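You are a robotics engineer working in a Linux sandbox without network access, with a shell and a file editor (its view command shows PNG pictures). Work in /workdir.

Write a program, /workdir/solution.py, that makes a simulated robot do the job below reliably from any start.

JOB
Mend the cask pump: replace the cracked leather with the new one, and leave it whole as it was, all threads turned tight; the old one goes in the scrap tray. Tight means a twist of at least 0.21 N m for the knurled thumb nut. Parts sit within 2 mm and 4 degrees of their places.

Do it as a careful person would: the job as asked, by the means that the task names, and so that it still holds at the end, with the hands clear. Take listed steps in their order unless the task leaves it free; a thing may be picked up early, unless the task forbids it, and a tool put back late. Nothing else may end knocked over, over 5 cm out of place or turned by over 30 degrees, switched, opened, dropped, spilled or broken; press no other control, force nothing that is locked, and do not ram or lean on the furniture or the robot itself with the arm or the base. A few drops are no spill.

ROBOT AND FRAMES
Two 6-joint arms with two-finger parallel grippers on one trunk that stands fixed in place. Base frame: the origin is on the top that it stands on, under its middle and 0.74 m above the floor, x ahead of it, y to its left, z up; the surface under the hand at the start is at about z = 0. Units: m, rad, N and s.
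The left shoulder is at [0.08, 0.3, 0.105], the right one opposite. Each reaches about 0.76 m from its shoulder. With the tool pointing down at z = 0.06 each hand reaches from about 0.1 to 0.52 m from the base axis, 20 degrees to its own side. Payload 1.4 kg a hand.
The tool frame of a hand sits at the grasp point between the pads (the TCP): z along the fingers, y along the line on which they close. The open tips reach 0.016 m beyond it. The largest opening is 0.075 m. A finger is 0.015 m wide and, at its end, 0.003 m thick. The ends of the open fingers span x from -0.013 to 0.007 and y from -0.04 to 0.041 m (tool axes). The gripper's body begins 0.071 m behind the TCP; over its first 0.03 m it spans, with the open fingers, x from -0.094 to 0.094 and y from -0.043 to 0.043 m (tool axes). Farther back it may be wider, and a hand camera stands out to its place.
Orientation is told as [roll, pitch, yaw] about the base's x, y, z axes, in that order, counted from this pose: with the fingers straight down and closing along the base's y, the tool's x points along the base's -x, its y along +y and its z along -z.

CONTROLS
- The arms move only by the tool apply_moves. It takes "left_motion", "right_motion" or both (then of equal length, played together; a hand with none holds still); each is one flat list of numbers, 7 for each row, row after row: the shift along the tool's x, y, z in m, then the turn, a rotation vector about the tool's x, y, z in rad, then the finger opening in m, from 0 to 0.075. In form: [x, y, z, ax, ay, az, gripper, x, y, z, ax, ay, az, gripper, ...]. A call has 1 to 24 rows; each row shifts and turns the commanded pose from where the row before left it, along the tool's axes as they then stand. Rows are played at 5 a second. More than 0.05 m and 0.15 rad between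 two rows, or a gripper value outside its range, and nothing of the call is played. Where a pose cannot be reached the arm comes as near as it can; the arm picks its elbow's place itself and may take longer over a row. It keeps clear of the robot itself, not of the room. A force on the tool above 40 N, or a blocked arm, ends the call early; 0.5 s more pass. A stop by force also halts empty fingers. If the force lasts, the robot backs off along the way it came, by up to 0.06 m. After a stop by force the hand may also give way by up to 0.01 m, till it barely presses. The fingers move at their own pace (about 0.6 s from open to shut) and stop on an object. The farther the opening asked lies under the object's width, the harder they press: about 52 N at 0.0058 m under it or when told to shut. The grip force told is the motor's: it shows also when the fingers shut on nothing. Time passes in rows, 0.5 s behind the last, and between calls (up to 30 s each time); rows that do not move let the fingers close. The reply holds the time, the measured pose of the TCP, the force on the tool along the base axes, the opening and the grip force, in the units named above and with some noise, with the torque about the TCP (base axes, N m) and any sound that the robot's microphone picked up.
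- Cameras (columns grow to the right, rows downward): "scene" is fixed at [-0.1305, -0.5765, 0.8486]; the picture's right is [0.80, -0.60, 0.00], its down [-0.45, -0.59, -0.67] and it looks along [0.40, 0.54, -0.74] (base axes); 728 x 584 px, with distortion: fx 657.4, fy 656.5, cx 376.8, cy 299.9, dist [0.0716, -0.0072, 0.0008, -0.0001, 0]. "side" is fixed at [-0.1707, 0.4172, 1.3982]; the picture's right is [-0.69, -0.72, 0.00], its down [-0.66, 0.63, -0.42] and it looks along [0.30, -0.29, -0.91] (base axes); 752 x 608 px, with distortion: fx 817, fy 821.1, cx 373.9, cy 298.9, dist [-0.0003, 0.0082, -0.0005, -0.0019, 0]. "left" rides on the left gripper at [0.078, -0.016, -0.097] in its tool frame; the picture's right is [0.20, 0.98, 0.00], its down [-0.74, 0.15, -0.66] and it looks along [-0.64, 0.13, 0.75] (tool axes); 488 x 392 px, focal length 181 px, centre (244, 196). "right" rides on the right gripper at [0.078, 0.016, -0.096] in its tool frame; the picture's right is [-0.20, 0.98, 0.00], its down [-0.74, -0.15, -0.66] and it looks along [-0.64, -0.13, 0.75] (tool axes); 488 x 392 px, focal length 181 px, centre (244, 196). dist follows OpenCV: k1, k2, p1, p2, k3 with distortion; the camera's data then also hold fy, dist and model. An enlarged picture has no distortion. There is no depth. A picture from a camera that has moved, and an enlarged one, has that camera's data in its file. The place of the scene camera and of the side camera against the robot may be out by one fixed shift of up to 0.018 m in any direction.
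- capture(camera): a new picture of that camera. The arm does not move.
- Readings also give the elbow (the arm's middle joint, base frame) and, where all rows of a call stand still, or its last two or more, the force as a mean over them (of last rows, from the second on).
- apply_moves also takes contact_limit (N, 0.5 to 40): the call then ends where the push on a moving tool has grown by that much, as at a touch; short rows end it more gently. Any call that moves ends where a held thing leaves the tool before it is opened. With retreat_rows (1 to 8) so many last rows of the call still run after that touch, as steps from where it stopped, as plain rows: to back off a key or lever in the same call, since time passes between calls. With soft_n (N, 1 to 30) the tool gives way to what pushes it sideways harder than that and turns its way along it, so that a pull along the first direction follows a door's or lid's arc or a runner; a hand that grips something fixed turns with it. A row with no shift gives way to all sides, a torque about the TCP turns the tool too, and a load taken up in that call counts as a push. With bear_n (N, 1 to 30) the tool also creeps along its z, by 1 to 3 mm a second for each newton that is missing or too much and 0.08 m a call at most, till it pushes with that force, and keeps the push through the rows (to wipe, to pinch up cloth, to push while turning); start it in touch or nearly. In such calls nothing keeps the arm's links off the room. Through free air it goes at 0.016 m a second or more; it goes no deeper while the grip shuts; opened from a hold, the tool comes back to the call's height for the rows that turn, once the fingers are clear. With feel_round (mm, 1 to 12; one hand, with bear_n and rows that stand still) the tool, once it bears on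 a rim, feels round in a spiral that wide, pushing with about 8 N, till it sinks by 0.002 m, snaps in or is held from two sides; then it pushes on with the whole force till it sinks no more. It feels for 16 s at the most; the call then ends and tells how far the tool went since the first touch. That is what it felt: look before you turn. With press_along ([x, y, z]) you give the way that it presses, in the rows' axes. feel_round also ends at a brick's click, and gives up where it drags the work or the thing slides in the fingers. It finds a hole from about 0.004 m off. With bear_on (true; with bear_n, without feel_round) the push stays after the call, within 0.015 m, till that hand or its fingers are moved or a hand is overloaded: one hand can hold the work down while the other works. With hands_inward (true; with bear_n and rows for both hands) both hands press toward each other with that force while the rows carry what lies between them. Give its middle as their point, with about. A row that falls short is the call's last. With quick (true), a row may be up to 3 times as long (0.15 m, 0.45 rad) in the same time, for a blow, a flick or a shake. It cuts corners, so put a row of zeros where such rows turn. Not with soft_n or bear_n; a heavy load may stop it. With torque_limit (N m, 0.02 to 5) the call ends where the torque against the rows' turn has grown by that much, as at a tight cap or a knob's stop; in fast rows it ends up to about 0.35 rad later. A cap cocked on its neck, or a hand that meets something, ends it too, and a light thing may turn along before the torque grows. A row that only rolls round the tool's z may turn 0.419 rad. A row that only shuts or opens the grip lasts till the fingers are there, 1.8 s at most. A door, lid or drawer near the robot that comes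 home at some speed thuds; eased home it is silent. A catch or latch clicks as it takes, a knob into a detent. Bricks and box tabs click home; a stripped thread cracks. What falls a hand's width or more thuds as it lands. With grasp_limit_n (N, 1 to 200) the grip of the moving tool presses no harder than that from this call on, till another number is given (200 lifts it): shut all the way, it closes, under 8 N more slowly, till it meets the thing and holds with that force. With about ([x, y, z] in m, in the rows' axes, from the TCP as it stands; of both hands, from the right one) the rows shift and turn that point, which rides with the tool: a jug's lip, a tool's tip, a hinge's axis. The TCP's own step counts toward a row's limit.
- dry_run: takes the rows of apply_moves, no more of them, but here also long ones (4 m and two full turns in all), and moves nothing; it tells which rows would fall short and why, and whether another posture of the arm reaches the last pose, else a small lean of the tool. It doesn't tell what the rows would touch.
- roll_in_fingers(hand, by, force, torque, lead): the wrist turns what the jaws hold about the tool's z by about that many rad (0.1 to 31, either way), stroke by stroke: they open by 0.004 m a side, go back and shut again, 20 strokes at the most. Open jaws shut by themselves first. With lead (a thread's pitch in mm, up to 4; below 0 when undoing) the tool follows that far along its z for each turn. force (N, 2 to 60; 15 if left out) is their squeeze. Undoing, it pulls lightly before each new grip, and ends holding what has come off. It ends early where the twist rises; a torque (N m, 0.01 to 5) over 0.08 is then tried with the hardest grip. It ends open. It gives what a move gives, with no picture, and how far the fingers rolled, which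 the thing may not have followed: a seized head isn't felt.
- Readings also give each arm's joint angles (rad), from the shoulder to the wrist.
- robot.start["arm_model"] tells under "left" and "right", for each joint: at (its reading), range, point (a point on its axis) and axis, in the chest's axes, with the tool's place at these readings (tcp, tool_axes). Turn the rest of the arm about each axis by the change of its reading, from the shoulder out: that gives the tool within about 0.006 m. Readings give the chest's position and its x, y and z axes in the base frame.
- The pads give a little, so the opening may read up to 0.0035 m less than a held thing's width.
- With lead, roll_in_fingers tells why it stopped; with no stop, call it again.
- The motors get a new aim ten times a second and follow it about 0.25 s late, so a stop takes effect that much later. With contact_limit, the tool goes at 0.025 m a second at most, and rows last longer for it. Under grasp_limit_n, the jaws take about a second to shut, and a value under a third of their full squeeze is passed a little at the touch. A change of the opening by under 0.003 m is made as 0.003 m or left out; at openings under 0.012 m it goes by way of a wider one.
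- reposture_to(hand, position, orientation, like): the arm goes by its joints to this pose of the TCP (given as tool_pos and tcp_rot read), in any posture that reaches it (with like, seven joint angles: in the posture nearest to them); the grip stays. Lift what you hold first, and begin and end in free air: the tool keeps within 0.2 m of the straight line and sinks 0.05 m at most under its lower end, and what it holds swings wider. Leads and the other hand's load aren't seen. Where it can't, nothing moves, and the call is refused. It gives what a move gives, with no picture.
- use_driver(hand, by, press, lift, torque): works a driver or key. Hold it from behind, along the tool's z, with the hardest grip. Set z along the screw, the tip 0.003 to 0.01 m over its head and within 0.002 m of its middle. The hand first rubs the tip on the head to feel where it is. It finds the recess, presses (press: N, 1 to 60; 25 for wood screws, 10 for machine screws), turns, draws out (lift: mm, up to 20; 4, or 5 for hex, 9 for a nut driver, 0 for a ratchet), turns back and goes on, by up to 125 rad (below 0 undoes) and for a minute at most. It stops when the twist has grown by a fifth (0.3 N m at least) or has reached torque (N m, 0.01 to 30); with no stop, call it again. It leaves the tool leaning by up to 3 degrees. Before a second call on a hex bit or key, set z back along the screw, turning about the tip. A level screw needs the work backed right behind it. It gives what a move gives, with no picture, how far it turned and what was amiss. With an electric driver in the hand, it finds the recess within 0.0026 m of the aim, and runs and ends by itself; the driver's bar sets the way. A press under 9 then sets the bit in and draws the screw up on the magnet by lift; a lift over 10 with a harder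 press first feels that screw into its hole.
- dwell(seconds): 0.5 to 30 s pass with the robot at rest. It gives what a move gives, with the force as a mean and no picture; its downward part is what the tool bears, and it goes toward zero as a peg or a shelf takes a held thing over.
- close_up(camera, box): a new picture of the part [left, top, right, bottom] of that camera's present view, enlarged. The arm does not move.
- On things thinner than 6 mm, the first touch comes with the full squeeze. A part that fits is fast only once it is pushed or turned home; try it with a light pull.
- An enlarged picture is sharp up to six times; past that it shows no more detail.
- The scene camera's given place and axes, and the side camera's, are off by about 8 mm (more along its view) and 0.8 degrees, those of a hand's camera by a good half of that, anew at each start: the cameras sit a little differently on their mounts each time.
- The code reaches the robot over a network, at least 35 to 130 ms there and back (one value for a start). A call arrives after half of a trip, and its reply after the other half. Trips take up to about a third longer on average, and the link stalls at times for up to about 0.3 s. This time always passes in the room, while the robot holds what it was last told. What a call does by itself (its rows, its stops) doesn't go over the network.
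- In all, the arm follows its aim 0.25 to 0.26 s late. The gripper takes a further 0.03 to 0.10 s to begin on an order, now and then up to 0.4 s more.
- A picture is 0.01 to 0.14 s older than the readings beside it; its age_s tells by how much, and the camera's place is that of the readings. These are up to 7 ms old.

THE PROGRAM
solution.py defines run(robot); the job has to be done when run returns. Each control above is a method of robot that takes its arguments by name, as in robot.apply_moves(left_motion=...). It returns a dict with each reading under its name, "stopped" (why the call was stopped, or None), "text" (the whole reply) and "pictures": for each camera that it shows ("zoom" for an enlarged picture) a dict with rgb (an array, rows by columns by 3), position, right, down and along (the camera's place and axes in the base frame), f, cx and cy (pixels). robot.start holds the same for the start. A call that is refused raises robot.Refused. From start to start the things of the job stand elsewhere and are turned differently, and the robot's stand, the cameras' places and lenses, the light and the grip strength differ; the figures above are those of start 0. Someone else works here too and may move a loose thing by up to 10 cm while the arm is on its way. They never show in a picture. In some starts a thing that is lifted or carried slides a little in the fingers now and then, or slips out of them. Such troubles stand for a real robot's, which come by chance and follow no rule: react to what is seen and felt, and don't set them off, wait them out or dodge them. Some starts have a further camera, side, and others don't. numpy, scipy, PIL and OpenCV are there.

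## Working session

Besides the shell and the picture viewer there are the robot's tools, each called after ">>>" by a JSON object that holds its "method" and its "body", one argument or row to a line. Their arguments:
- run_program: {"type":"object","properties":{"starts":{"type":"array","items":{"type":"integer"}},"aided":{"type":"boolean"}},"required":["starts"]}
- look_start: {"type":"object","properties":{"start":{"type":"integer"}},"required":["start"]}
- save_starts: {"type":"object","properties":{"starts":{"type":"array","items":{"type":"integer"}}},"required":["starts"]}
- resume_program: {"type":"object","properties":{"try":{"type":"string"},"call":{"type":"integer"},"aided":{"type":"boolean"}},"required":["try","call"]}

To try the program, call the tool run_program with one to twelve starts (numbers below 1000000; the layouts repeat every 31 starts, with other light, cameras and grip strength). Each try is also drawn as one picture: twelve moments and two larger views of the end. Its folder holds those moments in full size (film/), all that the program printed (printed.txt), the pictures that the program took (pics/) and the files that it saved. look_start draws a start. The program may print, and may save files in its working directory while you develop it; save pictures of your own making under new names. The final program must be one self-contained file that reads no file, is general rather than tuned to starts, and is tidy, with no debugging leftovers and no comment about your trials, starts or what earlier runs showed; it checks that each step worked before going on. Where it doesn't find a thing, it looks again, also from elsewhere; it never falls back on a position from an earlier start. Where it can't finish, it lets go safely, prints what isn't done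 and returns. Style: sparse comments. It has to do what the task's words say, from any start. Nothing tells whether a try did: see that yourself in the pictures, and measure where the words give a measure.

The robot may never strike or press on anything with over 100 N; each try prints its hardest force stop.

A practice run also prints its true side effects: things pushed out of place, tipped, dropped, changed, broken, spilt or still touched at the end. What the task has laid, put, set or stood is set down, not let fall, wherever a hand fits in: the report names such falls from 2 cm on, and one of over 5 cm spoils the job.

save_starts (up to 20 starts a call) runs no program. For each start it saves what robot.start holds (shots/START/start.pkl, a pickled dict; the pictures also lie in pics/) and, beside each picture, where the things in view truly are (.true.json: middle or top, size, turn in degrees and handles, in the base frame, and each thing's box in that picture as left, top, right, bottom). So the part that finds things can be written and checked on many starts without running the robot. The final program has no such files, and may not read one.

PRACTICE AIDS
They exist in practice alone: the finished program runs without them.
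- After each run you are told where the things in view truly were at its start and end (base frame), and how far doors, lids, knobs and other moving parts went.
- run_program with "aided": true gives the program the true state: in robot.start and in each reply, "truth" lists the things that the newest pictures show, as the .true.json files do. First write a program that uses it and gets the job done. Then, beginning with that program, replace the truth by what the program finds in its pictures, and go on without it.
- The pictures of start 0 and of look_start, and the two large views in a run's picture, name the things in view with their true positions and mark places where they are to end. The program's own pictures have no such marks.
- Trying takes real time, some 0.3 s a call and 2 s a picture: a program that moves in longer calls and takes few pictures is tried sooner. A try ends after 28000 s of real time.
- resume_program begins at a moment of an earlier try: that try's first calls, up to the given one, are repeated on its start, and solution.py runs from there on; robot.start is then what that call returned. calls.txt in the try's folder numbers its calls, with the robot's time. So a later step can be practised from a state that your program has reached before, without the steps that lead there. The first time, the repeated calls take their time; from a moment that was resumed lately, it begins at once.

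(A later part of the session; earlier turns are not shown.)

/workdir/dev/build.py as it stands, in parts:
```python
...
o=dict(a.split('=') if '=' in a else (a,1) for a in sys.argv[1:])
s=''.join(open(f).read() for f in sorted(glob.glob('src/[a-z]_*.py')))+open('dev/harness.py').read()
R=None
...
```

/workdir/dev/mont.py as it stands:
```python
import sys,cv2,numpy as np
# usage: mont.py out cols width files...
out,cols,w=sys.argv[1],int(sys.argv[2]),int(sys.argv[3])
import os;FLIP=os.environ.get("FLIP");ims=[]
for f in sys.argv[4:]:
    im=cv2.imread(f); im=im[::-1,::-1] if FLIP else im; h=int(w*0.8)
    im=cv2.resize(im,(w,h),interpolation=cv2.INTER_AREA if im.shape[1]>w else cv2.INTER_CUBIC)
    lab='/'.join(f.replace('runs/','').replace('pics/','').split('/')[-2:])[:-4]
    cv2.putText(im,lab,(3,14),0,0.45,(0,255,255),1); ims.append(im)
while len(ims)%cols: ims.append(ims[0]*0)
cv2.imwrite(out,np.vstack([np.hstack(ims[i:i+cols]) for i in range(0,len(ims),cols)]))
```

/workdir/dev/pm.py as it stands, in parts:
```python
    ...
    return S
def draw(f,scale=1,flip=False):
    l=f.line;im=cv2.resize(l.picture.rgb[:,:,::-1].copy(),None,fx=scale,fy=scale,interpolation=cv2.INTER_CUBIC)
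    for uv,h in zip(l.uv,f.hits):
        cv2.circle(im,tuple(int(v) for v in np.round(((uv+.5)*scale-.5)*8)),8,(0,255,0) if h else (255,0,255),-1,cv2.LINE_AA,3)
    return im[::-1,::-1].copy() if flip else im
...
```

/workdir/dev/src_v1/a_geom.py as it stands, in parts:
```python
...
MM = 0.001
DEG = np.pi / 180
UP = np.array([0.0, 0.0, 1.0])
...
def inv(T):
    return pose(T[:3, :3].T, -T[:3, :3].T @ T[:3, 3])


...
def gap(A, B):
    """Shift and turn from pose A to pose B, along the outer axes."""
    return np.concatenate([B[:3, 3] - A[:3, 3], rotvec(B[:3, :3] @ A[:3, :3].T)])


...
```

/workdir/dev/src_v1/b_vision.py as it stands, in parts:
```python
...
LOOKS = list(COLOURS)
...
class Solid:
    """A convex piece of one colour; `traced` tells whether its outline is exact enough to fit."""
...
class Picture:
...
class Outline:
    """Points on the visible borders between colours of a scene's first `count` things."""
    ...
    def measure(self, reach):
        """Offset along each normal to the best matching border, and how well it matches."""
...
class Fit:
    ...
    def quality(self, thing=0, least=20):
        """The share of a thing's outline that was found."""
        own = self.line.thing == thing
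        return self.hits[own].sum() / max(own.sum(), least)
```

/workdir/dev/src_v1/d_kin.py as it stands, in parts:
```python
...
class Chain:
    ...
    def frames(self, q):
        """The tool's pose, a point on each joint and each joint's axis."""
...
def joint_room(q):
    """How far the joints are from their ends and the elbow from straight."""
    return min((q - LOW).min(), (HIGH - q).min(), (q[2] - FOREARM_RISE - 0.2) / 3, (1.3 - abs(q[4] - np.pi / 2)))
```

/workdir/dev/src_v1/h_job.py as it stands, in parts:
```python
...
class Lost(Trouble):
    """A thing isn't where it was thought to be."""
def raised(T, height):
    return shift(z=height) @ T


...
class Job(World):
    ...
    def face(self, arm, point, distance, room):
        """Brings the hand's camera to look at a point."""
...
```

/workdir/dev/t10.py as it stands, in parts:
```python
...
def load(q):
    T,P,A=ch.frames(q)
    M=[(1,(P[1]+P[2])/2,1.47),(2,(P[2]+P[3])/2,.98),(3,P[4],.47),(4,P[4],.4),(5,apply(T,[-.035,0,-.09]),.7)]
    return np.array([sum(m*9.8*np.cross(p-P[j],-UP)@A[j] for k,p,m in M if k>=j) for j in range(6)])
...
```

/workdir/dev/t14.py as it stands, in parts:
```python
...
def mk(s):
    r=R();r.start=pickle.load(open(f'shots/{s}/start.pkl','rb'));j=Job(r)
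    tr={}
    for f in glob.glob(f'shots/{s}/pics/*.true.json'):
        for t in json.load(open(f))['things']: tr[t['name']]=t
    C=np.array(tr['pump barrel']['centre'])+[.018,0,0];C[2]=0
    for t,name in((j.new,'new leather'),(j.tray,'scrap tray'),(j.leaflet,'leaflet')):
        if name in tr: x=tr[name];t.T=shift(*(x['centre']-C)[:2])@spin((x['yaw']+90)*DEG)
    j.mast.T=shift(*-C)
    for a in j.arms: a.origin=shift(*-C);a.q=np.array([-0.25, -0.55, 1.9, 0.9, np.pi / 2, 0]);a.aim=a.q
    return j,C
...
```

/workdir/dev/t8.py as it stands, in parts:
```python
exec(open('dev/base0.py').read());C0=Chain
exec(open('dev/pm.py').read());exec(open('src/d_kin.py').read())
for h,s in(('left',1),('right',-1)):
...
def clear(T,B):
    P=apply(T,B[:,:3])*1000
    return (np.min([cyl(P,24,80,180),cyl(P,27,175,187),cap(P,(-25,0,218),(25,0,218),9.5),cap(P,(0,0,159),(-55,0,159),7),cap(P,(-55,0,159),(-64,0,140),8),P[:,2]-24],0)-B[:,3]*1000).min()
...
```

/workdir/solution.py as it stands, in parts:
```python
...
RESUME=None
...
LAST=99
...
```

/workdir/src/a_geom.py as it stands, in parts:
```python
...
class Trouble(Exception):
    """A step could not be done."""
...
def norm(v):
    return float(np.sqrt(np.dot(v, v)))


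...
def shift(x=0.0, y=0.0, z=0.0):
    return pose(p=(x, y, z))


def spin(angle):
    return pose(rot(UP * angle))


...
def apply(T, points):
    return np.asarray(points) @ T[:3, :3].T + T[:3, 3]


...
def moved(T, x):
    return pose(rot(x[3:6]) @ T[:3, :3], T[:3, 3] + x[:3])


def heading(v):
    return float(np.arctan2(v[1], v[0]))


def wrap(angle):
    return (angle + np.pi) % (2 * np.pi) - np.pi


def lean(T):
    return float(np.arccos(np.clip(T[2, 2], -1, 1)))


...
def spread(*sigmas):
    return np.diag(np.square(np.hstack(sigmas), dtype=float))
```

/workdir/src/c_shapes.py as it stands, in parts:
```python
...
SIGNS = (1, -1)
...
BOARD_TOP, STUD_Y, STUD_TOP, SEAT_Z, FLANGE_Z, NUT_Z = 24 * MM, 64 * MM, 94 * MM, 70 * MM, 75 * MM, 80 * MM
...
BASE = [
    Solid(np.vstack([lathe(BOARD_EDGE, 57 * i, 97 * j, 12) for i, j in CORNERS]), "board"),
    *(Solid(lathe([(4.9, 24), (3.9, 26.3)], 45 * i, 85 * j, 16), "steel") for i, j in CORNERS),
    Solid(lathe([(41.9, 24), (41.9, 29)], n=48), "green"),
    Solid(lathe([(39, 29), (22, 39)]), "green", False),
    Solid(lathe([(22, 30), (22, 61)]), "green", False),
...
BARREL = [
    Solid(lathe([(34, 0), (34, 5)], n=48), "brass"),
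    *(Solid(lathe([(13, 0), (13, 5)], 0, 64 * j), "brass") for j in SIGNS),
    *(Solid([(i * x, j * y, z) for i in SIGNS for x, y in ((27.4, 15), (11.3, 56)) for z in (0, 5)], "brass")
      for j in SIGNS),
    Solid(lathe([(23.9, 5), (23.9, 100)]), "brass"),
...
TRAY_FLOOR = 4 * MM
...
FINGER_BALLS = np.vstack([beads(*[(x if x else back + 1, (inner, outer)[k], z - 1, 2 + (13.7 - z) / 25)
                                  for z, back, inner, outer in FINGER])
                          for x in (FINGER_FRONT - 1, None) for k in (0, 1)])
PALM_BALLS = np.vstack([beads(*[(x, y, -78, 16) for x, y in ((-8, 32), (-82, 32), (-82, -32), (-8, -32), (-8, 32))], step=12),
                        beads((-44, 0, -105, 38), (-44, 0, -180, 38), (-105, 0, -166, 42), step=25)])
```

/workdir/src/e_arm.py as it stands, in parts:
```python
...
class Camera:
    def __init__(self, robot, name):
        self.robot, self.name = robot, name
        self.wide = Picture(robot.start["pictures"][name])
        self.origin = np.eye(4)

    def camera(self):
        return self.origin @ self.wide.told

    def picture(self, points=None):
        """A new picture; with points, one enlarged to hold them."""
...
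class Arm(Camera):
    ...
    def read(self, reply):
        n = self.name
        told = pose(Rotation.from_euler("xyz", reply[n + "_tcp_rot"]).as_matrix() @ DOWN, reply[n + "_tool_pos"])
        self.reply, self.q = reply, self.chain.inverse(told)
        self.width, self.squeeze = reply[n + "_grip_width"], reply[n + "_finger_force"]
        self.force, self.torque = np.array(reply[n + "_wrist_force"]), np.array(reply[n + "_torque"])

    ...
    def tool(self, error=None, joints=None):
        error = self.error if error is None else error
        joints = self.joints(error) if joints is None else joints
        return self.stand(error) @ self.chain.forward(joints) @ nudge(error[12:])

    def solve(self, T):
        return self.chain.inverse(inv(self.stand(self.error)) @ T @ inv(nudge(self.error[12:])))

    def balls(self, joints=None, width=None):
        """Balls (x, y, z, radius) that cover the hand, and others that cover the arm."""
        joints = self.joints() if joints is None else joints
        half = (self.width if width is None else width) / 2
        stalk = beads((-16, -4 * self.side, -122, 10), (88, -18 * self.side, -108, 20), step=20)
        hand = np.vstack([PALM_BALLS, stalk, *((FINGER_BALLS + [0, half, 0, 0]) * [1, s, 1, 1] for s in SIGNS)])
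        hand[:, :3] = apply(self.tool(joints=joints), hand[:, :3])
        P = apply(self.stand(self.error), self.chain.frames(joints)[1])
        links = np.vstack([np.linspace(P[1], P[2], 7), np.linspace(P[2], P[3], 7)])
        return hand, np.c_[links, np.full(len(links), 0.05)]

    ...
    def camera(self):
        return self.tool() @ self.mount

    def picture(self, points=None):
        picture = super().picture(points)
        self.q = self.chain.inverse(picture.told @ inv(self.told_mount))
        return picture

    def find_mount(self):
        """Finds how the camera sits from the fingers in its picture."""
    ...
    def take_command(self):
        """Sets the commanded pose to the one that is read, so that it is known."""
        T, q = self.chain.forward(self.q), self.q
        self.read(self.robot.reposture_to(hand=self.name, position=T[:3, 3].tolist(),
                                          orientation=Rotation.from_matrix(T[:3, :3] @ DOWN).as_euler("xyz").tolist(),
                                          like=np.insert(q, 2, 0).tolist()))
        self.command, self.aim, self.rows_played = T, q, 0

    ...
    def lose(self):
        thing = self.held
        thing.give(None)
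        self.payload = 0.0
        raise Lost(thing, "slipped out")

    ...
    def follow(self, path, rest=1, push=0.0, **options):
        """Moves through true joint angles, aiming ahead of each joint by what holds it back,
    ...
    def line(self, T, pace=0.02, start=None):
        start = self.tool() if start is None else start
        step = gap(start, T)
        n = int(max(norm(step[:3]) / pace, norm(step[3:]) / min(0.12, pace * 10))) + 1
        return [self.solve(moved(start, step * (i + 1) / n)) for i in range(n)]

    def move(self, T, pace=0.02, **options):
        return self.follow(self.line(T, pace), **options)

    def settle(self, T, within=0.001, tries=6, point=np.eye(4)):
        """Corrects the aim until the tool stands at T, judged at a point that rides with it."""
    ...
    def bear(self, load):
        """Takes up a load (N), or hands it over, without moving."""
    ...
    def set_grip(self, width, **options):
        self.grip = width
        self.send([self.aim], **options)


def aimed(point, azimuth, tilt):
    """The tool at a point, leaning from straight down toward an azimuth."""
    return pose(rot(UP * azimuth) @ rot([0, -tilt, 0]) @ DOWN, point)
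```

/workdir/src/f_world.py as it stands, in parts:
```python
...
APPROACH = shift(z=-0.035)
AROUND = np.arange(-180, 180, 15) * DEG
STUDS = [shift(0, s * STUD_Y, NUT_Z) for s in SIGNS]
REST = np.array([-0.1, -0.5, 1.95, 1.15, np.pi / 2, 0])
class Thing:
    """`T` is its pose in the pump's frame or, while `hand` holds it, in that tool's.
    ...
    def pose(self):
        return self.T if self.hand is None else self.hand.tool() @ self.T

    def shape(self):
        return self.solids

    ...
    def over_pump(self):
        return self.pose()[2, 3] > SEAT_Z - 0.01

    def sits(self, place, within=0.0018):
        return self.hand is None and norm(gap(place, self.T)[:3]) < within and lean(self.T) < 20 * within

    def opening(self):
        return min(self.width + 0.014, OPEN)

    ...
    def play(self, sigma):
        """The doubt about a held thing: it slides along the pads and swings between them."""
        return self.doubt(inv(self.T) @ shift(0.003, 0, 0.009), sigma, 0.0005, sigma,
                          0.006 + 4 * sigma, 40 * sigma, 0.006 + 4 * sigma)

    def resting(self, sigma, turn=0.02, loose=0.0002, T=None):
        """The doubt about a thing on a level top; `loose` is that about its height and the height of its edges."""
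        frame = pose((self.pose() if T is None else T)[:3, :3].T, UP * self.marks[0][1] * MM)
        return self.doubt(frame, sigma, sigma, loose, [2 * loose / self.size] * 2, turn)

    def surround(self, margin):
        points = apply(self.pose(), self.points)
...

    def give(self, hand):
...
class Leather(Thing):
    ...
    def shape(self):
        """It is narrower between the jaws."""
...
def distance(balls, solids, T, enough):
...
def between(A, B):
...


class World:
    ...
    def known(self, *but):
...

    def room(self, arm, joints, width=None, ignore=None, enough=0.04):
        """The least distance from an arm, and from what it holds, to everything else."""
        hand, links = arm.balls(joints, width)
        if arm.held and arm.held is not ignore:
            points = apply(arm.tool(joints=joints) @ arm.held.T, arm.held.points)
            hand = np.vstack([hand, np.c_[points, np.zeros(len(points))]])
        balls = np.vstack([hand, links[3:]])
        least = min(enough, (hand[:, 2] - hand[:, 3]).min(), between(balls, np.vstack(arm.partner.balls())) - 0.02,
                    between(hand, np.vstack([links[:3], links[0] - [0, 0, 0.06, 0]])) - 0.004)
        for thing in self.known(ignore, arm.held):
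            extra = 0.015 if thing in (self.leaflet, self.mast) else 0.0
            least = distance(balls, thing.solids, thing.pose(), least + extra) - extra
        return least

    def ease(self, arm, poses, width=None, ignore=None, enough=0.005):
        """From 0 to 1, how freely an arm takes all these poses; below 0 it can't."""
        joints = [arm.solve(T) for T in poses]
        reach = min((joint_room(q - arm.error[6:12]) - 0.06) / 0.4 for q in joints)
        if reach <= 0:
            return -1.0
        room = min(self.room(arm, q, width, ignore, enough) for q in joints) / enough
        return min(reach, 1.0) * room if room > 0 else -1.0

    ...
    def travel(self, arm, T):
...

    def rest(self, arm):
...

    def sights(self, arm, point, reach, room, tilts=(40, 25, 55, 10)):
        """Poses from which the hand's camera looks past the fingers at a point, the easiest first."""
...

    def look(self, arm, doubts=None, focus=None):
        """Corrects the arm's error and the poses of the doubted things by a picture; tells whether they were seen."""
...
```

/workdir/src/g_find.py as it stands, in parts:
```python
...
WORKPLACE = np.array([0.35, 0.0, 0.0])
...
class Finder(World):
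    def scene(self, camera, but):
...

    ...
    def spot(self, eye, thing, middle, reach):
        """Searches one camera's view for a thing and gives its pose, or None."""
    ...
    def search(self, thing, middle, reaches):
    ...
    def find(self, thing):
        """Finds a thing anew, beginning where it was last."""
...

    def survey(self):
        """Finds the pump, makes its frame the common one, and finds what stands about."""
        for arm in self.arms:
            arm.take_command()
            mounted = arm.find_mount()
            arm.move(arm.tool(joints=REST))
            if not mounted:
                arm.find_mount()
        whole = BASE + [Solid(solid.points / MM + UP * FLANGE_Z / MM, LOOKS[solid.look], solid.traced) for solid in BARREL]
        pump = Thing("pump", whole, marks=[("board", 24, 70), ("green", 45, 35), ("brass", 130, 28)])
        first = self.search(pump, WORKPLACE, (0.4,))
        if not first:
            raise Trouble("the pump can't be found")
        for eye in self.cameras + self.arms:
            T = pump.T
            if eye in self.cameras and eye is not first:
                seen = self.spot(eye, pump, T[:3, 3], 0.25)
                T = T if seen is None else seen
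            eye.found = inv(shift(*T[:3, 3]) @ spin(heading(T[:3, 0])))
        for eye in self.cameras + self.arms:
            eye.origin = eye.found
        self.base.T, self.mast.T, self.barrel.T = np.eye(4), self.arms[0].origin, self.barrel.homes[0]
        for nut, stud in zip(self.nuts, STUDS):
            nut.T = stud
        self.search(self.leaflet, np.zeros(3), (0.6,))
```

```bash
cd /workdir && python - <<'E'
p='src/g_find.py';s=open(p).read()
s=s[:s.index('    def survey(self):')]+'''    def find_pump(self):
        """Makes the pump's frame the common one."""
        whole = BASE + [Solid((solid.points + UP * FLANGE_Z) / MM, LOOKS[solid.look], solid.traced) for solid in BARREL]
        pump = Thing("pump", whole, marks=[("green", 45, 35), ("board", 24, 70), ("brass", 130, 28)])
        first = self.search(pump, WORKPLACE, (0.4,))
        if not first:
            raise Trouble("the pump can't be found")
        seen = {eye: self.spot(eye, pump, pump.T[:3, 3], 0.3) for eye in self.cameras if eye is not first}
        for eye in self.cameras + self.arms:
            T = seen.get(eye)
            T = pump.T if T is None or norm(gap(T, pump.T)) > 0.1 else T
            eye.origin = inv(shift(*T[:3, 3]) @ spin(heading(T[:3, 0])))
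        self.base.T, self.mast.T, self.barrel.T = np.eye(4), self.arms[0].origin, self.barrel.homes[0]
        for nut, stud in zip(self.nuts, STUDS):
            nut.T = stud

    def calibrate(self, arm):
        """Learns an arm's error from pictures of the pump, the first of them from afar."""
        for reach, room in ((0.36, 0.07), (0.24, 0.035)):
            for T in self.sights(arm, UP * SEAT_Z, reach, room)[:12:3]:
                self.travel(arm, T)
                if self.look(arm, {self.barrel: self.barrel.resting(0.0005, 0.005)}):
                    break
            else:
                raise Trouble(f"the {arm.name} hand's camera doesn't find the pump")
        self.rest(arm)

    def survey(self):
        for arm in self.arms:
            arm.take_command()
            mounted = arm.find_mount()
            arm.move(shift(-0.03, 0, 0.17) @ arm.tool(), rest=0)
            arm.move(arm.tool(joints=REST))
            if not mounted:
                arm.find_mount()
        self.find_pump()
        self.search(self.leaflet, np.zeros(3), (0.6,))
        for arm in self.arms:
            self.calibrate(arm)
        for thing in (self.tray, self.new):
            if not self.search(thing, np.zeros(3), (0.4,)):
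                raise Trouble(f"the {thing.name} can't be found")
'''
open(p,'w').write(s)
E
cat > src/h_hand.py <<'E'


# ---------------------------------------------------------------- taking and placing

def any_way_round(T):
    return [T @ spin(angle) for angle in AROUND]


class Handler(Finder):
    def grip(self, arm, thing, T):
        arm.move(T)
        arm.settle(T, tries=4)
        arm.set_grip(thing.width - 0.012, grasp_limit_n=thing.squeeze)
        if not 0.8 * thing.width - 0.002 < arm.width < thing.width + 0.002:
            log("width", arm.width)
            raise Lost(thing, "isn't between the fingers")
        thing.give(arm)

    def let_go(self, arm, opening):
        arm.bear(0.0)
        if arm.held:
            arm.held.give(None)
        arm.set_grip(opening, grasp_limit_n=200)
        if arm.rows_played > 150:
            arm.take_command()

    def withdraw(self, arm):
        arm.move(raised(arm.tool(), 0.003), rest=0)
        arm.move(arm.tool() @ APPROACH, 0.008)

    def pick(self, arm, thing, grasp, sigma=0.008):
        if thing.hand is None:
            self.rest(arm.partner)
        arm.grip = thing.opening()
        loose = 0.003 if thing.hand else 0.001 if thing.over_pump() else 0.0004
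        for _ in range(3):
            self.travel(arm, thing.pose() @ grasp @ APPROACH)
            if not self.look(arm, {thing: thing.resting(sigma, 0.05, loose)}, thing.surround(0.07)):
                raise Lost(thing, "isn't seen")
            if norm(gap(arm.tool(), thing.pose() @ grasp @ APPROACH)[:3]) < 0.006:
                break
            if self.ease(arm, [thing.pose() @ grasp], ignore=thing) < 0 and thing.hand is None:
                raise Lost(thing, "has moved")
        arm.move(thing.pose() @ grasp @ APPROACH, rest=0)
        arm.move(thing.pose() @ grasp @ shift(z=-0.005), 0.006)
        if not self.look(arm, {thing: thing.resting(sigma / 5, 0.02, loose / 2)}, thing.surround(0.03)):
            raise Lost(thing, "isn't between the fingers")
        self.grip(arm, thing, thing.pose() @ grasp)

    def lift(self, thing):
        arm = thing.hand
        goal = raised(arm.tool(), thing.clearance)
        arm.bear(thing.weight)
        arm.move(goal, 0.003)
        self.check_hold(thing)
        if gap(arm.tool(), goal)[2] > 0.4 * thing.clearance and arm.settle(goal, 0.003) > 0.4 * thing.clearance:
            arm.move(raised(goal, -thing.clearance), 0.003)
            raise Lost(thing, "sticks")

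    def check_hold(self, thing):
        if thing.hand.width < 0.8 * thing.width - 0.005:
            thing.hand.lose()

    def ease_at(self, arm, thing, grasp, place):
        T = place @ grasp
        return self.ease(arm, [T, raised(T, thing.clearance), T @ APPROACH], thing.opening(), thing)

    def best_place(self, arm, thing, grasp, places):
        best = (-1.0, None)
        for place in places:
            best = max(best, (self.ease_at(arm, thing, grasp, place), place), key=lambda option: option[0])
            if best[0] > 0.95:
                break
        return best

    def takes(self, thing, tilts, arms):
        """The arms and grasps with which a thing can be taken, the easiest first."""
        azimuths = AROUND + (0 if thing.upright() else heading(thing.T[:3, 2]))
        grasps = [thing.grasp(azimuth, tilt, thing.T) for tilt in tilts for azimuth in azimuths]
        options = [(self.ease_at(arm, thing, grasp, thing.T), arm, grasp) for grasp in grasps if grasp is not None for arm in arms]
        return sorted((option for option in options if option[0] > 0), key=lambda option: -option[0])

    def take(self, thing, places, tilts=None, arms=None):
        """Takes a thing up with an arm and a grasp that also suit one of the places where it may go."""
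        for _ in range(3):
            best = (0.0, None, None)
            for ease, arm, grasp in self.takes(thing, thing.tilts if tilts is None else tilts, arms or self.arms):
                if thing.upright() and ease > best[0] + 0.05:
                    best = max(best, (ease * self.best_place(arm, thing, grasp, places)[0], arm, grasp), key=lambda option: option[0])
            ease, arm, grasp = best
            if arm:
                log("take", thing.name, arm.name, round(ease, 2), round(heading(grasp[:3, 2]) / DEG), round(180 - lean(grasp) / DEG))
                self.pick(arm, thing, grasp)
                self.lift(thing)
                return
            self.hand_over(thing)
            self.park(thing)
        raise Trouble(f"no hand can move the {thing.name}")

    def meeting(self, thing, giver, grasp):
        """A pose in the air for a thing held with this grasp, and an upright grasp by which the other hand gets it."""
        taker, held = giver.partner, giver.hand_balls(grasp, thing.width)
        takes = [thing.grasp(azimuth, tilt) for tilt in thing.tilts for azimuth in AROUND + heading(grasp[:3, 1])]
        takes = [G for G in takes if between(held, taker.hand_balls(G, thing.width)) > 0.001
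                 and between(held[:len(PALM_BALLS) + 8], taker.hand_balls(G, thing.opening())) > 0.015]
        rng, best = np.random.default_rng(0), (0.0, None, None)
        for _ in range(6000 * bool(takes)):
            G, point = takes[rng.integers(len(takes))], apply(giver.origin, rng.uniform((0.22, -0.2, 0.14), (0.5, 0.2, 0.4)))
            P = aimed(point, -giver.side * rng.uniform(0, 1.8), rng.uniform(0.3, 2.2)) @ spin(rng.uniform(-2.5, 2.5)) @ inv(grasp)
            worth = 0.65 - point[2]
            if worth > best[0] and joint_room(taker.solve(P @ G)) > 0.25:
                worth *= min(self.ease(arm, [T, T @ APPROACH @ APPROACH], None, thing, 0.3 * thing.size + 0.02, False)
                             for arm, T in ((giver, P @ grasp), (taker, P @ G)))
                best = max(best, (worth, P, G), key=lambda option: option[0])
        return best[1:]

    def hand_over(self, thing):
        """Takes a thing up however it lies and passes it to the other hand, which holds it as an upright one."""
        options = self.takes(thing, np.array([15, 0, 30, 42, -15, 55]) * DEG, self.arms)
        first_width = thing.width
        for _, giver, grasp in options[:8]:
            thing.width = first_width
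            place, upright = self.meeting(thing, giver, grasp)
            if place is not None:
                log("hand over", thing.name, giver.name, round(180 - lean(grasp) / DEG), place[:3, 3] * 1000)
                thing.width, opening = first_width, first_width + 0.012
                self.pick(giver, thing, grasp)
                self.lift(thing)
                self.look(giver, {thing: thing.play(0.003)}, thing.surround(0.03))
                self.travel(giver, place @ inv(thing.T))
                self.check_hold(thing)
                thing.width = thing.holds[0][0]
                self.pick(giver.partner, thing, upright, 0.004)
                giver.partner.bear(thing.weight / 2)
                giver.bear(0.0)
                giver.partner.bear(thing.weight)
                self.let_go(giver, opening)
                giver.move(giver.tool() @ APPROACH @ APPROACH, 0.008)
                self.rest(giver)
                return
        raise Trouble(f"no hand can take the {thing.name}")

    def hover(self, thing, place):
        """Brings a held thing over its place and finds how it sits in the fingers."""
        arm = thing.hand
        for _ in range(3):
            self.travel(arm, raised(place, thing.clearance) @ inv(thing.T))
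            self.check_hold(thing)
            if not any(self.look(arm, {thing: thing.play(sigma)}, thing.surround(0.05)) for sigma in (0.002, 0.006)):
                self.check_hold(thing)
            if norm(gap(raised(place, thing.clearance), thing.pose())[:3]) < 0.005:
                break

    def lower(self, thing, place, slack=0.0012):
        """Lowers a held thing into its place, feeling round where a rim holds it up; tells whether it got there."""
        arm, T = thing.hand, raised(place, -0.002) @ inv(thing.T)
        arm.move(T, 0.002)
        for radius in (0.0012, 0.0024):
            log("lowered", thing.name, gap(place, thing.pose()) * 1000, arm.force)
            if thing.pose()[2, 3] > place[2, 3] + slack:
                arm.follow([arm.solve(shift(radius * np.cos(a), radius * np.sin(a), -0.002) @ T) for a in AROUND[::2]] + [arm.solve(T)])
        return thing.pose()[2, 3] < place[2, 3] + slack

    def leave(self, thing, place):
        """Lets go of a thing that has been set down, and sees how it stands."""
        arm = thing.hand
        self.let_go(arm, thing.opening())
        thing.T = shift(*gap(place, thing.T)[:2]) @ place
        self.withdraw(arm)
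        if not self.look(arm, {thing: thing.resting(0.002, 0.02, 0.002 if thing.over_pump() else 0.0004)}, thing.surround(0.03)):
            raise Lost(thing, "doesn't stand where it was put")

    def put(self, thing, places):
        arm = thing.hand
        place = self.best_place(arm, thing, inv(thing.T), places)[1]
        if place is None:
            raise Trouble(f"the {thing.name} can't be brought to its place")
        self.hover(thing, place)
        arm.move(raised(place, 0.008) @ inv(thing.T), 0.005)
        self.look(arm, {thing: thing.play(0.001)}, thing.surround(0.03))
        on_pump = place[2, 3] >= SEAT_Z
        if on_pump:
            arm.settle(raised(place, 0.006) @ inv(thing.T), 0.0006)
        self.lower(thing, place, 0.0012 if on_pump else 0.01)
        self.leave(thing, place)

    def free_places(self, thing):
        """Places on the table near a thing that keep the arms' ways open, the nearest first."""
        stand, here = self.mast.T, thing.pose()[:3, 3]
        feet = apply(stand, [arm.chain.foot for arm in self.arms])

        def foot_near(point):
            return feet[cdist([point], feet).argmin()]

        ways = [np.linspace(foot, np.zeros(3), 20) for foot in feet]
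        ways += [np.linspace(foot_near(t.T[:3, 3]), t.T[:3, 3], 20) for t in (self.tray, self.new) if t.hand is None]
        ways, places = np.vstack(ways), []
        points = apply(stand, list(product(np.arange(0.16, 0.53, 0.02), np.arange(-0.4, 0.41, 0.02), [0]))) * [1, 1, 0]
        for point in sorted(points, key=lambda point: norm(point - here)):
            ball = np.r_[point + UP * 0.01, thing.size / 3 + 0.05][None]
            if (norm(point - foot_near(point)) > 0.22 and (thing is not self.barrel or cdist([point], ways).min() > 0.13)
                    and all(distance(ball, t.solids, t.pose(), 0.1) > 0.03 * (t is self.leaflet) for t in self.known(thing))):
                way = heading(point - foot_near(point)) - (heading(inv(thing.T)[:3, 2]) if thing.hand else 0)
                places += [shift(*point) @ spin(way + turn * DEG) for turn in (0, -30, 30)]
        return places[:150]

    def park(self, thing):
        self.put(thing, self.free_places(thing))
E
rm src/h_job.py; cat > src/i_job.py <<'E'


# ---------------------------------------------------------------- the nuts

PITCH, THREAD = 1.25 * MM, 7.5 * MM
LEAD = PITCH / (2 * np.pi)
TIGHT = 0.34


class Thread:
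    """A nut and its stud. The nut is turned in strokes, with the hand leaning away from the barrel."""

    def __init__(self, job, nut, stud):
        self.job, self.nut, self.stud = job, nut, stud
        self.turned, self.heights, self.idle = 0.0, [0.0], []
        self.arm = self.tilt = self.low = self.high = None

    def plan(self):
        """Chooses the arm, its tilt and the azimuths between which it swings."""
        nut, step, options = self.nut, 5 * DEG, []
        azimuths = heading(-self.stud[:3, 3]) + np.arange(-20, 21) * step
        for arm, tilt in product(self.job.arms, np.array([45, 41, 37]) * DEG):
            eases = [self.job.ease_at(arm, nut, nut.grasp(azimuth, tilt), self.stud) for azimuth in azimuths]
            options += [((last - first) * np.cbrt(min(eases[first:last + 1])), arm, tilt, azimuths[first], azimuths[last])
                        for last in range(len(azimuths)) for first in range(last - 3)]
        worth, self.arm, self.tilt, self.low, self.high = max(options, key=lambda option: option[0])
        if worth <= 0:
            raise Trouble("no hand can turn a nut")
        log("strokes", self.arm.name, round(self.tilt / DEG), round(self.low / DEG), round(self.high / DEG), round(worth, 1))

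    def on_stud(self):
        return self.nut.over_pump() and norm(gap(self.stud, self.nut.pose())[:2]) < 0.004

    def height(self):
        """How far the nut is above its seat, by the newest pictures and the turns since."""
        return float(np.median(self.heights[-7:])) + LEAD * self.turned

    def axis(self):
        return raised(self.stud, min(self.height(), THREAD))

    def sight(self):
        nut = self.nut
        nut.T = raised(self.stud, nut.T[2, 3] - NUT_Z)
        if self.job.look(self.arm, {nut: spread(0.0003, 0.0003, 0.001, [0.01] * 3)}, nut.surround(0.035)):
            self.heights.append(nut.T[2, 3] - NUT_Z - LEAD * self.turned)
            return True
        return False

    def grip(self, azimuth):
        """Takes the nut anew, from wherever the hand is."""
        job, arm, nut = self.job, self.arm, self.nut
        grasp = nut.grasp(azimuth, self.tilt)
        if nut.hand:
            job.let_go(arm, nut.opening())
            nut.T = self.axis()
            swing = np.linspace(azimuth + wrap(heading(arm.tool()[:3, 2]) - azimuth), azimuth, 13)
            arm.follow([arm.solve(raised(nut.T, 0.003) @ nut.grasp(a, self.tilt)) for a in swing])
        else:
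            job.rest(arm.partner)
            arm.grip, nut.T = nut.opening(), self.axis()
            job.travel(arm, nut.T @ grasp @ APPROACH)
            job.look(arm)
            arm.move(nut.T @ grasp @ APPROACH, rest=0)
            arm.move(nut.T @ grasp @ shift(z=-0.005), 0.006)
        if not (self.sight() or self.sight()):
            raise Lost(nut, "isn't seen on its stud")
        nut.T = self.axis()
        job.grip(arm, nut, nut.T @ grasp)

    def turn(self, angle, rise=0.0, **options):
        """Turns the held nut; gives the clockwise twist that it then takes."""
        arm, nut, start = self.arm, self.nut, self.nut.pose()
        start[:3, 3] = self.axis()[:3, 3]
        parts = np.linspace(0, 1, int(abs(angle) / (7 * DEG)) + 4)[1:]
        done = arm.follow([arm.solve(moved(start, np.r_[UP * rise * t, UP * angle * t]) @ inv(nut.T)) for t in parts], 0, **options)
        self.turned += gap(start, nut.pose())[5]
        twist = (arm.torque + np.cross(arm.tool()[:3, 3] - start[:3, 3], arm.force))[2] if done else np.inf
        log("turn", round(angle / DEG), round(self.turned / DEG), "twist", round(twist, 2), gap(self.stud, nut.pose())[:3] * 1000, arm.force, "h", round(self.height() * 1000, 2), round((self.heights[-1] + LEAD * self.turned) * 1000, 2))
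        return twist

    def comes_off(self):
        arm, height = self.arm, self.axis()[2, 3]
        arm.move(raised(arm.tool(), height + 0.008 - self.nut.pose()[2, 3]), 0.003)
        rise = self.nut.pose()[2, 3] - height
        log("pull", round(rise * 1000, 1), arm.force)
        if rise < 0.0045:
            arm.move(raised(arm.tool(), -rise), rest=0)
        return rise >= 0.0045

    def strokes(self):
        return range(int(2 * THREAD / LEAD / (self.high - self.low)))

    def unscrew(self):
        self.heights = [self.nut.pose()[2, 3] - NUT_Z - LEAD * self.turned]
        for _ in self.strokes():
            self.grip(self.low)
            self.turn(self.high - self.low, 0.002)
            if self.height() > THREAD - 0.6 * MM and self.comes_off():
                self.job.lift(self.nut)
                return
        raise Trouble("a nut doesn't come off")

    def set_on(self):
        job, arm, nut = self.job, self.arm, self.nut
        job.take(nut, any_way_round(self.stud), [self.tilt], [arm])
        top = raised(self.stud, STUD_TOP - NUT_Z) @ spin(self.high - heading(inv(nut.T)[:3, 2]))
        job.hover(nut, top)
        for _ in range(6):
            arm.move(raised(top, 0.004) @ inv(nut.T), 0.003)
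            job.look(arm, {nut: nut.play(0.001)}, nut.surround(0.025) - UP * 0.015)
            arm.settle(raised(top, 0.002) @ inv(nut.T), 0.0005, point=nut.T)
            if job.lower(nut, raised(top, NUT_Z + THREAD - STUD_TOP), 0.0025):
                self.turned, self.heights = 0.0, [THREAD]
                return
        raise Trouble("a nut doesn't go over its stud")

    def run_down(self):
        """Sets the nut on and turns it until it nearly touches the flange."""
        self.plan()
        if self.on_stud():
            self.heights = [self.nut.T[2, 3] - NUT_Z - LEAD * self.turned]
            self.grip(self.high)
        else:
            self.set_on()
        binds = 0
        for _ in self.strokes():
            twist = self.turn(self.low - self.high, -0.001, push=2.0 * (self.height() > THREAD - 1.5 * PITCH), torque_limit=0.5)
            self.idle.append(twist)
            binds = binds + 1 if twist > TIGHT else 0
            if self.height() < (1.5 if binds else 0.6) * MM:
                self.leave()
                return
            if binds > 1:
                self.unscrew()
                raise Trouble("a nut binds on its thread")
            self.grip(self.high)
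        raise Trouble("a nut doesn't run down its stud")

    def tighten(self):
        """Gives the nut a quarter turn or so in small steps; tells whether it got tight."""
        goal, enough = self.turned - 70 * DEG, TIGHT + np.clip(np.median(self.idle), 0, 0.15)
        for _ in range(4):
            self.grip(self.high)
            for _ in range(30):
                if self.turn(-7 * DEG) > enough:
                    self.leave()
                    return True
                if wrap(heading(self.arm.tool()[:3, 2]) - self.low) < 4 * DEG:
                    break
            if self.turned < goal:
                break
        self.leave()
        return False

    def leave(self):
        self.job.let_go(self.arm, self.nut.opening())
        self.nut.T = self.axis()
        self.job.withdraw(self.arm)


# ---------------------------------------------------------------- the job

class Job(Handler):
    def __init__(self, robot):
        super().__init__(robot)
        self.robot = robot
        self.threads = [Thread(self, nut, stud) for nut, stud in zip(self.nuts, STUDS)]

    def set_aside(self, thing):
        if thing.over_pump() or not thing.upright():
            self.take(thing, self.free_places(thing))
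            self.park(thing)

    def take_off_nuts(self):
        for thread in self.threads:
            if thread.on_stud():
                thread.plan()
                thread.unscrew()
                self.park(thread.nut)
            self.set_aside(thread.nut)

    def take_off_barrel(self):
        self.set_aside(self.barrel)
        self.old.T = self.old.homes[0]

    def in_tray(self):
        return (np.abs(apply(inv(self.tray.T) @ self.old.T, self.old.points)) < (0.056, 0.071, 0.034)).all()

    def scrap_old(self):
        old, tray = self.old, self.tray
        if not self.in_tray():
            self.find(tray)
            self.take(old, any_way_round(raised(tray.T, TRAY_FLOOR)))
            place = self.best_place(old.hand, old, inv(old.T), any_way_round(raised(tray.T, 0.04)))[1]
            self.hover(old, place)
            if not self.look(old.hand, {tray: tray.resting(0.008, 0.05)}):
                self.find(tray)
            self.put(old, any_way_round(raised(tray.T, TRAY_FLOOR)))
        if not self.in_tray():
            raise Trouble("the cracked leather isn't in the tray")

    def seat_new(self):
        new, seat = self.new, self.new.homes[0]
        if not new.sits(seat):
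            self.take(new, any_way_round(seat))
            self.put(new, any_way_round(seat))
        if not new.sits(seat):
            raise Trouble("the new leather doesn't lie flat in its seat")

    def refit_barrel(self):
        barrel, place = self.barrel, self.barrel.homes[0]
        if barrel.sits(place):
            return
        self.set_aside(barrel)
        self.find(self.new)
        self.seat_new()
        self.take(barrel, [place])
        arm = barrel.hand
        self.hover(barrel, place)
        watcher = self.face(UP * STUD_TOP, 0.26, [arm.partner])
        above = raised(place, STUD_TOP - FLANGE_Z + 0.004)
        for _ in range(5):
            for sigma in (0.002, 0.0007):
                if watcher:
                    self.look(watcher, {barrel: spread([sigma] * 3, [sigma * 12] * 3)}, box(UP * 0.09, 0.05, 0.08, 0.08))
                arm.move(above @ inv(barrel.T), 0.003)
                arm.settle(above @ inv(barrel.T), 0.0007, point=barrel.T)
                log("above", gap(above, barrel.pose()) * 1000, arm.force)
            if self.lower(barrel, place, 0.003):
                self.leave(barrel, place)
                break
            arm.move(above @ inv(barrel.T), 0.003)
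        if not barrel.sits(place):
            raise Trouble("the barrel doesn't go down over the studs")

    def put_on_nuts(self):
        for thread in self.threads:
            if not (thread.on_stud() and thread.idle and thread.height() < 1.5 * MM):
                thread.run_down()

    def tighten_nuts(self):
        """In turn, because one nut alone would tip the barrel."""
        running = 0
        for thread in self.threads * 10:
            running = running + 1 if thread.tighten() else 0
            if running == 3:
                return
        raise Trouble("the nuts don't get tight")

    def stand_back(self):
        for arm in self.arms:
            self.rest(arm)

    def free_hands(self, lost=None):
        for arm in self.arms:
            thing = arm.held
            if thing and thing is not lost and not any(t.nut is thing and t.on_stud() and thing.pose()[2, 3] < STUD_TOP - 0.003
                                                       for t in self.threads):
                self.park(thing)
            elif thing or (lost and norm(gap(arm.tool(), lost.pose())[:3]) < lost.size):
                self.let_go(arm, (thing or lost).opening())
                self.withdraw(arm)

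    def persist(self, step):
        """Does a step; after a mishap it frees the hands, finds what was lost and tries again."""
        mishap = None
        for _ in range(8):
            try:
                if mishap:
                    lost = mishap.thing if isinstance(mishap, Lost) else None
                    self.free_hands(lost)
                    if lost:
                        self.find(lost)
                return step()
            except Trouble as trouble:
                print(f"Held up: {trouble}.")
                log_trouble(trouble)
                mishap = trouble
        raise mishap

    def steps(self):
        return [self.survey, self.take_off_nuts, self.take_off_barrel, self.scrap_old, self.seat_new, self.refit_barrel,
                self.put_on_nuts, self.tighten_nuts, self.stand_back]
E
python - <<'E'
p='/workdir/src/e_arm.py';s=open(p).read()
a=s.index('    def balls(self');b=s.index('        P = apply(self.stand(self.error), self.chain.frames(joints)[1])')
s=s[:a]+'''    def hand_balls(self, T, width):
        stalk = np.linspace((-16, -4 * self.side, -122, 10), (88, -18 * self.side, -108, 20), 8) * MM
        balls = np.vstack([PALM_BALLS, stalk, *((FINGER_BALLS + [0, width / 2, 0, 0]) * [1, s, 1, 1] for s in SIGNS)])
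        return np.c_[apply(T, balls[:, :3]), balls[:, 3]]

    def balls(self, joints=None, width=None):
        """Balls (x, y, z, radius) that cover the hand, and others that cover the arm."""
        joints = self.joints() if joints is None else joints
        hand = self.hand_balls(self.tool(joints=joints), width or max(self.width, self.grip))
'''+s[b:]
open(p,'w').write(s)
p='/workdir/src/f_world.py';s=open(p).read()
s=s.replace('ignore=None, enough=0.04):','ignore=None, enough=0.04, partner=True):').replace('ignore=None, enough=0.005):','ignore=None, enough=0.005, partner=True):')
s=s.replace('self.room(arm, q, width, ignore, enough)','self.room(arm, q, width, ignore, enough, partner)')
s=s.replace('''.min(), between(balls, np.vstack(arm.partner.balls())) - 0.02,
                    between(hand, np.vstack([links[:3], links[0] - [0, 0, 0.06, 0]])) - 0.004)
''','''.min(),
                    between(hand, np.vstack([links[:3], links[0] - [0, 0, 0.06, 0]])) - 0.004)
        if partner:
            least = min(least, between(balls, np.vstack(arm.partner.balls())) - 0.02)
''')
open(p,'w').write(s)
E
cat > dev/harness.py <<'E'
import pickle,base64,time,zlib,traceback
np.set_printoptions(precision=1,suppress=True,linewidth=190)
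class Spy:
    def __init__(s,r): s.r=r;s.n=0;s.truth={};s.start=r.start;s.Refused=r.Refused;s.t=0
    def __getattr__(s,k):
        def f(**kw):
            s.n+=1;o=getattr(s.r,k)(**kw);s.t=o.get('t',s.t)
            if k in('capture','close_up'): s.truth=o.get('truth',[])
            else:
                x=[l for l in o['text'].split('\n') if not l.startswith(('left','right','chest','t:','stop'))]
                if x and k=='apply_moves': log('TEXT',x)
            return o
        return f
LOGF=[]
def log(*a):
    if not LOGF: LOGF.append(open('log.txt','w'))
    print(f'[{SPY.n} {SPY.t:.0f}s]',*a,file=LOGF[0],flush=True)
def vs_truth(t,P):
    if not SPY.truth or JOB.C is None or P is None or JOB.base.T is None: return ''
    V=np.vstack([x.points for x in t.solids]);c=apply(P,(V.min(0)+V.max(0))/2)
    tr=[x for x in SPY.truth if t.name in x['name'] and 'centre' in x]
    if not tr: return ''
    x=min(tr,key=lambda x:norm(x['centre']-JOB.C-c));return f" err{(c+JOB.C-x['centre'])*1000} true tilt {x['tilt']}"
def overlay(name,line,hits,flip=True):
    im=cv2.resize(line.picture.rgb[...,::-1],None,fx=1.5,fy=1.5)
    for uv,h in zip(line.uv,hits): cv2.circle(im,tuple(((uv+.5)*1.5).astype(int).tolist()),1,(0,255,0) if h else (0,0,255),-1)
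    cv2.imwrite(f'{name}{SPY.n:04d}.jpg',im[::-1,::-1] if im.shape[1]<800 else im,[cv2.IMWRITE_JPEG_QUALITY,80])
def log_look(arm,fit,doubts,seen):
    s=''
    for k,t in enumerate(doubts):
        P=inv(fit.scene[0][1])@fit.scene[k+1][1]
        s+=f' | {t.name} q{fit.quality(k+1):.2f}/{(fit.line.thing==k+1).sum()} d{fit.x[18+6*k:24+6*k]*1000} at{P[:3,3]*1000} lean {lean(P)/DEG:.1f}'+vs_truth(t,P)
    log('look',arm.name[0],'OK' if seen else 'FAIL',f'q{fit.quality():.2f}/{(fit.line.thing==0).sum()}',gap(arm.tool(),arm.tool(arm.error+fit.x[:18]))[:3]*1000,s)
    if not seen or 'sight' not in [f.name for f in traceback.extract_stack()] or SPY.n%10==0: overlay('fit',fit.line,fit.hits)
def log_match(picture,camera,thing,best):
    q,T=best
    if T is None: return log('match',thing.name,'none')
    log('match',thing.name,'from',camera[:3,3]*1000,f'q{q:.2f} at',T[:3,3]*1000,f'lean {lean(T)/DEG:.0f} yaw {heading(T[:3,0])/DEG:.0f}',vs_truth(thing,T))
    l=Outline(picture,[(thing.solids,inv(camera)@T),*JOB.scene(camera,thing)],1);o,g=l.measure(2);overlay('match',l,(abs(o)<1.3)&(g>.2))
def log_trouble(e): log('TROUBLE',e,[f'{f.name}:{f.lineno}' for f in traceback.extract_tb(e.__traceback__)])
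def state(job):
    T=[(t.T,t.hand and t.hand.name,t.width) for t in job.things]
    A=[{k:v for k,v in vars(a).items() if k not in('robot','chain','wide','reply','partner','held')} for a in job.arms+job.cameras]
    H=[{**{k:v for k,v in vars(t).items() if k not in('job','nut','arm')},'arm':t.arm and t.arm.name} for t in job.threads]
    S={k:v for k,v in SPY.start.items() if k!='pictures'};S['pictures']={k:{**v,'rgb':np.zeros_like(v['rgb'])} for k,v in SPY.start['pictures'].items()}
    return dict(T=T,A=A,H=H,S=S,n=SPY.n,C=job.C)
def run(robot):
    global SPY,JOB
    SPY=Spy(robot);first=0
    if RESUME:
        first,st=RESUME[0],pickle.loads(zlib.decompress(base64.b64decode(RESUME[1])));SPY.start=st['S'];SPY.n=st['n']
        JOB=job=Job(SPY);job.C=st['C'];arms={a.name:a for a in job.arms}
        for a,d in zip(job.arms+job.cameras,st['A']): vars(a).update(d)
        for t,d in zip(job.threads,st['H']): vars(t).update(d);t.arm=arms.get(t.arm)
        for t,(T,h,w) in zip(job.things,st['T']): t.T,t.hand,t.width=T,arms.get(h),w
    else:
        JOB=job=Job(SPY);job.C=None
        for t in SPY.start.get('truth',[]):
            if t['name']=='pump barrel': job.C=(np.array(t['centre'])+[.018,0,0])*[1,1,0]
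    try:
        for k,step in enumerate(job.steps()):
            if k<first: continue
            if k>LAST: break
            log('STEP',k,step.__name__,f'cpu {time.process_time():.0f}');job.persist(step) if k else step()
            open(f'state{k+1}.pkl','wb').write(zlib.compress(pickle.dumps(state(job))))
        log('ALL DONE');print('ALL DONE')
    except Trouble as e:
        log_trouble(e);print('GAVE UP',e)
E
cat > dev/lib.py <<'E'
import glob,json,pickle,time,sys
for f in sorted(glob.glob('src/[a-z]_*.py')): exec(compile(open(f).read(),f,'exec'))
_s=open('dev/pm.py').read();exec(_s[_s.index('def draw'):_s.index('FG=dict')])
np.set_printoptions(precision=1,suppress=True,linewidth=190)
log=lambda *a:None
log_look=log_match=log_trouble=log
class Fake:
    def __init__(s,n):
        s.start=pickle.load(open(f'shots/{n}/start.pkl','rb'));s.tr={}
        for f in glob.glob(f'shots/{n}/pics/*.true.json'):
            for t in json.load(open(f))['things']: s.tr[t['name']]=t
        s.C=(np.array(s.tr['pump barrel']['centre'])+[.018,0,0])*[1,1,0]
    def capture(s,camera): return dict(pictures=s.start['pictures'])
    def close_up(s,camera,box):
        d=s.start['pictures'][camera];p=Picture(d);k=min(2.5,p.size[0]/(box[2]-box[0]))
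        rgb=cv2.resize(p.rgb[box[1]:box[3],box[0]:box[2]],None,fx=k,fy=k,interpolation=cv2.INTER_CUBIC)
        return dict(pictures=dict(zoom={**d,'rgb':rgb,'dist':None,'f':d['f']*k,'cx':(d['cx']-box[0])*k,'cy':(d['cy']-box[1])*k}))
E
cat > dev/t16.py <<'E'
exec(open('dev/lib.py').read())
from multiprocessing import Pool
cv2.setNumThreads(1)
def one(s):
    global log_match
    r=Fake(s);out=[];ims=[]
    for cam in ('scene','side'):
        j=Job(r);j.cameras=[c for c in j.cameras if c.name==cam];j.eyes=lambda p:iter(j.cameras);Q=[]
        def log_match(picture,camera,thing,best):
            Q.append(round(best[0],2))
            if best[1] is not None and len(Q)==1:
                l=Outline(picture,[(thing.solids,inv(camera)@best[1]),*j.scene(camera,thing)],1);o,g=l.measure(2)
                cv2.imwrite(f'/tmp/d_{thing.name[:3]}_{s}_{cam}.jpg',draw(V(dict(line=l,off=o,good=g)),2 if picture.size[0]<500 else 1))
        t0=time.time();o=f'{s} {cam:5s}'
        try:
            j.find_pump();T=inv(j.mast.T);o+=f' pump {(T[:3,3]-r.C)*1000} {heading(T[:3,0])/DEG:.1f} {[float(q) for q in Q]}'
            for t,n,reach in ((j.leaflet,'leaflet',.6),(j.tray,'scrap tray',.4),(j.new,'new leather',.4)):
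                Q.clear();j.search(t,np.zeros(3),(reach,))
                o+=f' | {n[-4:]} '+('NONE' if t.T is None else f"{np.round((t.T[:3,3]+r.C-r.tr[n]['centre'])[:2]*1000)}" if n in r.tr else '?')+f' {[float(q) for q in Q]}'
        except Trouble as e: o+=f' {e} {Q}'
        out.append(o+f' {time.time()-t0:.0f}s')
    return '\n'.join(out)
with Pool() as p:
    for o in p.imap(one,[int(a) for a in sys.argv[1:]] or range(31)): print(o,flush=True)
E
nproc; OMP_NUM_THREADS=1 OPENBLAS_NUM_THREADS=1 python dev/t16.py 0 2 5 12
```

```text
2
0 scene the pump can't be found [np.float64(0.61), np.float64(0.19), np.float64(0.17), np.float64(0.11), np.float64(0.06)] 10s
0 side  pump [-3.4 -5.   3.3] -0.3 [0.7, 0.07, 0.15, 0.09, 0.13] | flet [-699. -692.] [0.86] | tray [ 2. -2.] [0.99] | ther [-5.  5.] [0.94] 14s
2 scene the pump can't be found [np.float64(0.61), np.float64(0.17), np.float64(0.13), np.float64(0.62), np.float64(0.09)] 9s
2 side  pump [ 8.4 -6.5 12.7] 0.1 [0.83] | flet [466. 187.] [0.43, 0.74, 0.15, 0.3, 0.46] | tray NONE [0.59] | ther [-2.  2.] [0.99] 10s
5 scene the pump can't be found [np.float64(0.61), np.float64(0.62), np.float64(0.58), np.float64(0.2), np.float64(0.11)] 10s
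5 side  the pump can't be found [np.float64(0.62), np.float64(0.24), np.float64(0.59), np.float64(0.08), np.float64(0.23)] 11s
12 scene the pump can't be found [np.float64(0.56), np.float64(0.51), np.float64(0.14), np.float64(0.17), np.float64(0.12)] 11s
12 side  the pump can't be found [np.float64(0.44), np.float64(0.43), np.float64(0.12), np.float64(0.1), np.float64(0.08)] 11s
```

```bash
cd /workdir && python dev/mont.py dev/m.png 3 580 /tmp/d_pum_0_scene.jpg /tmp/d_pum_5_side.jpg /tmp/d_pum_12_side.jpg /tmp/d_lea_0_side.jpg /tmp/d_lea_2_side.jpg /tmp/d_tra_2_side.jpg; free -g | head -2
```

```text
               total        used        free      shared  buff/cache   available
Mem:               3           0           3           0           0           3
```

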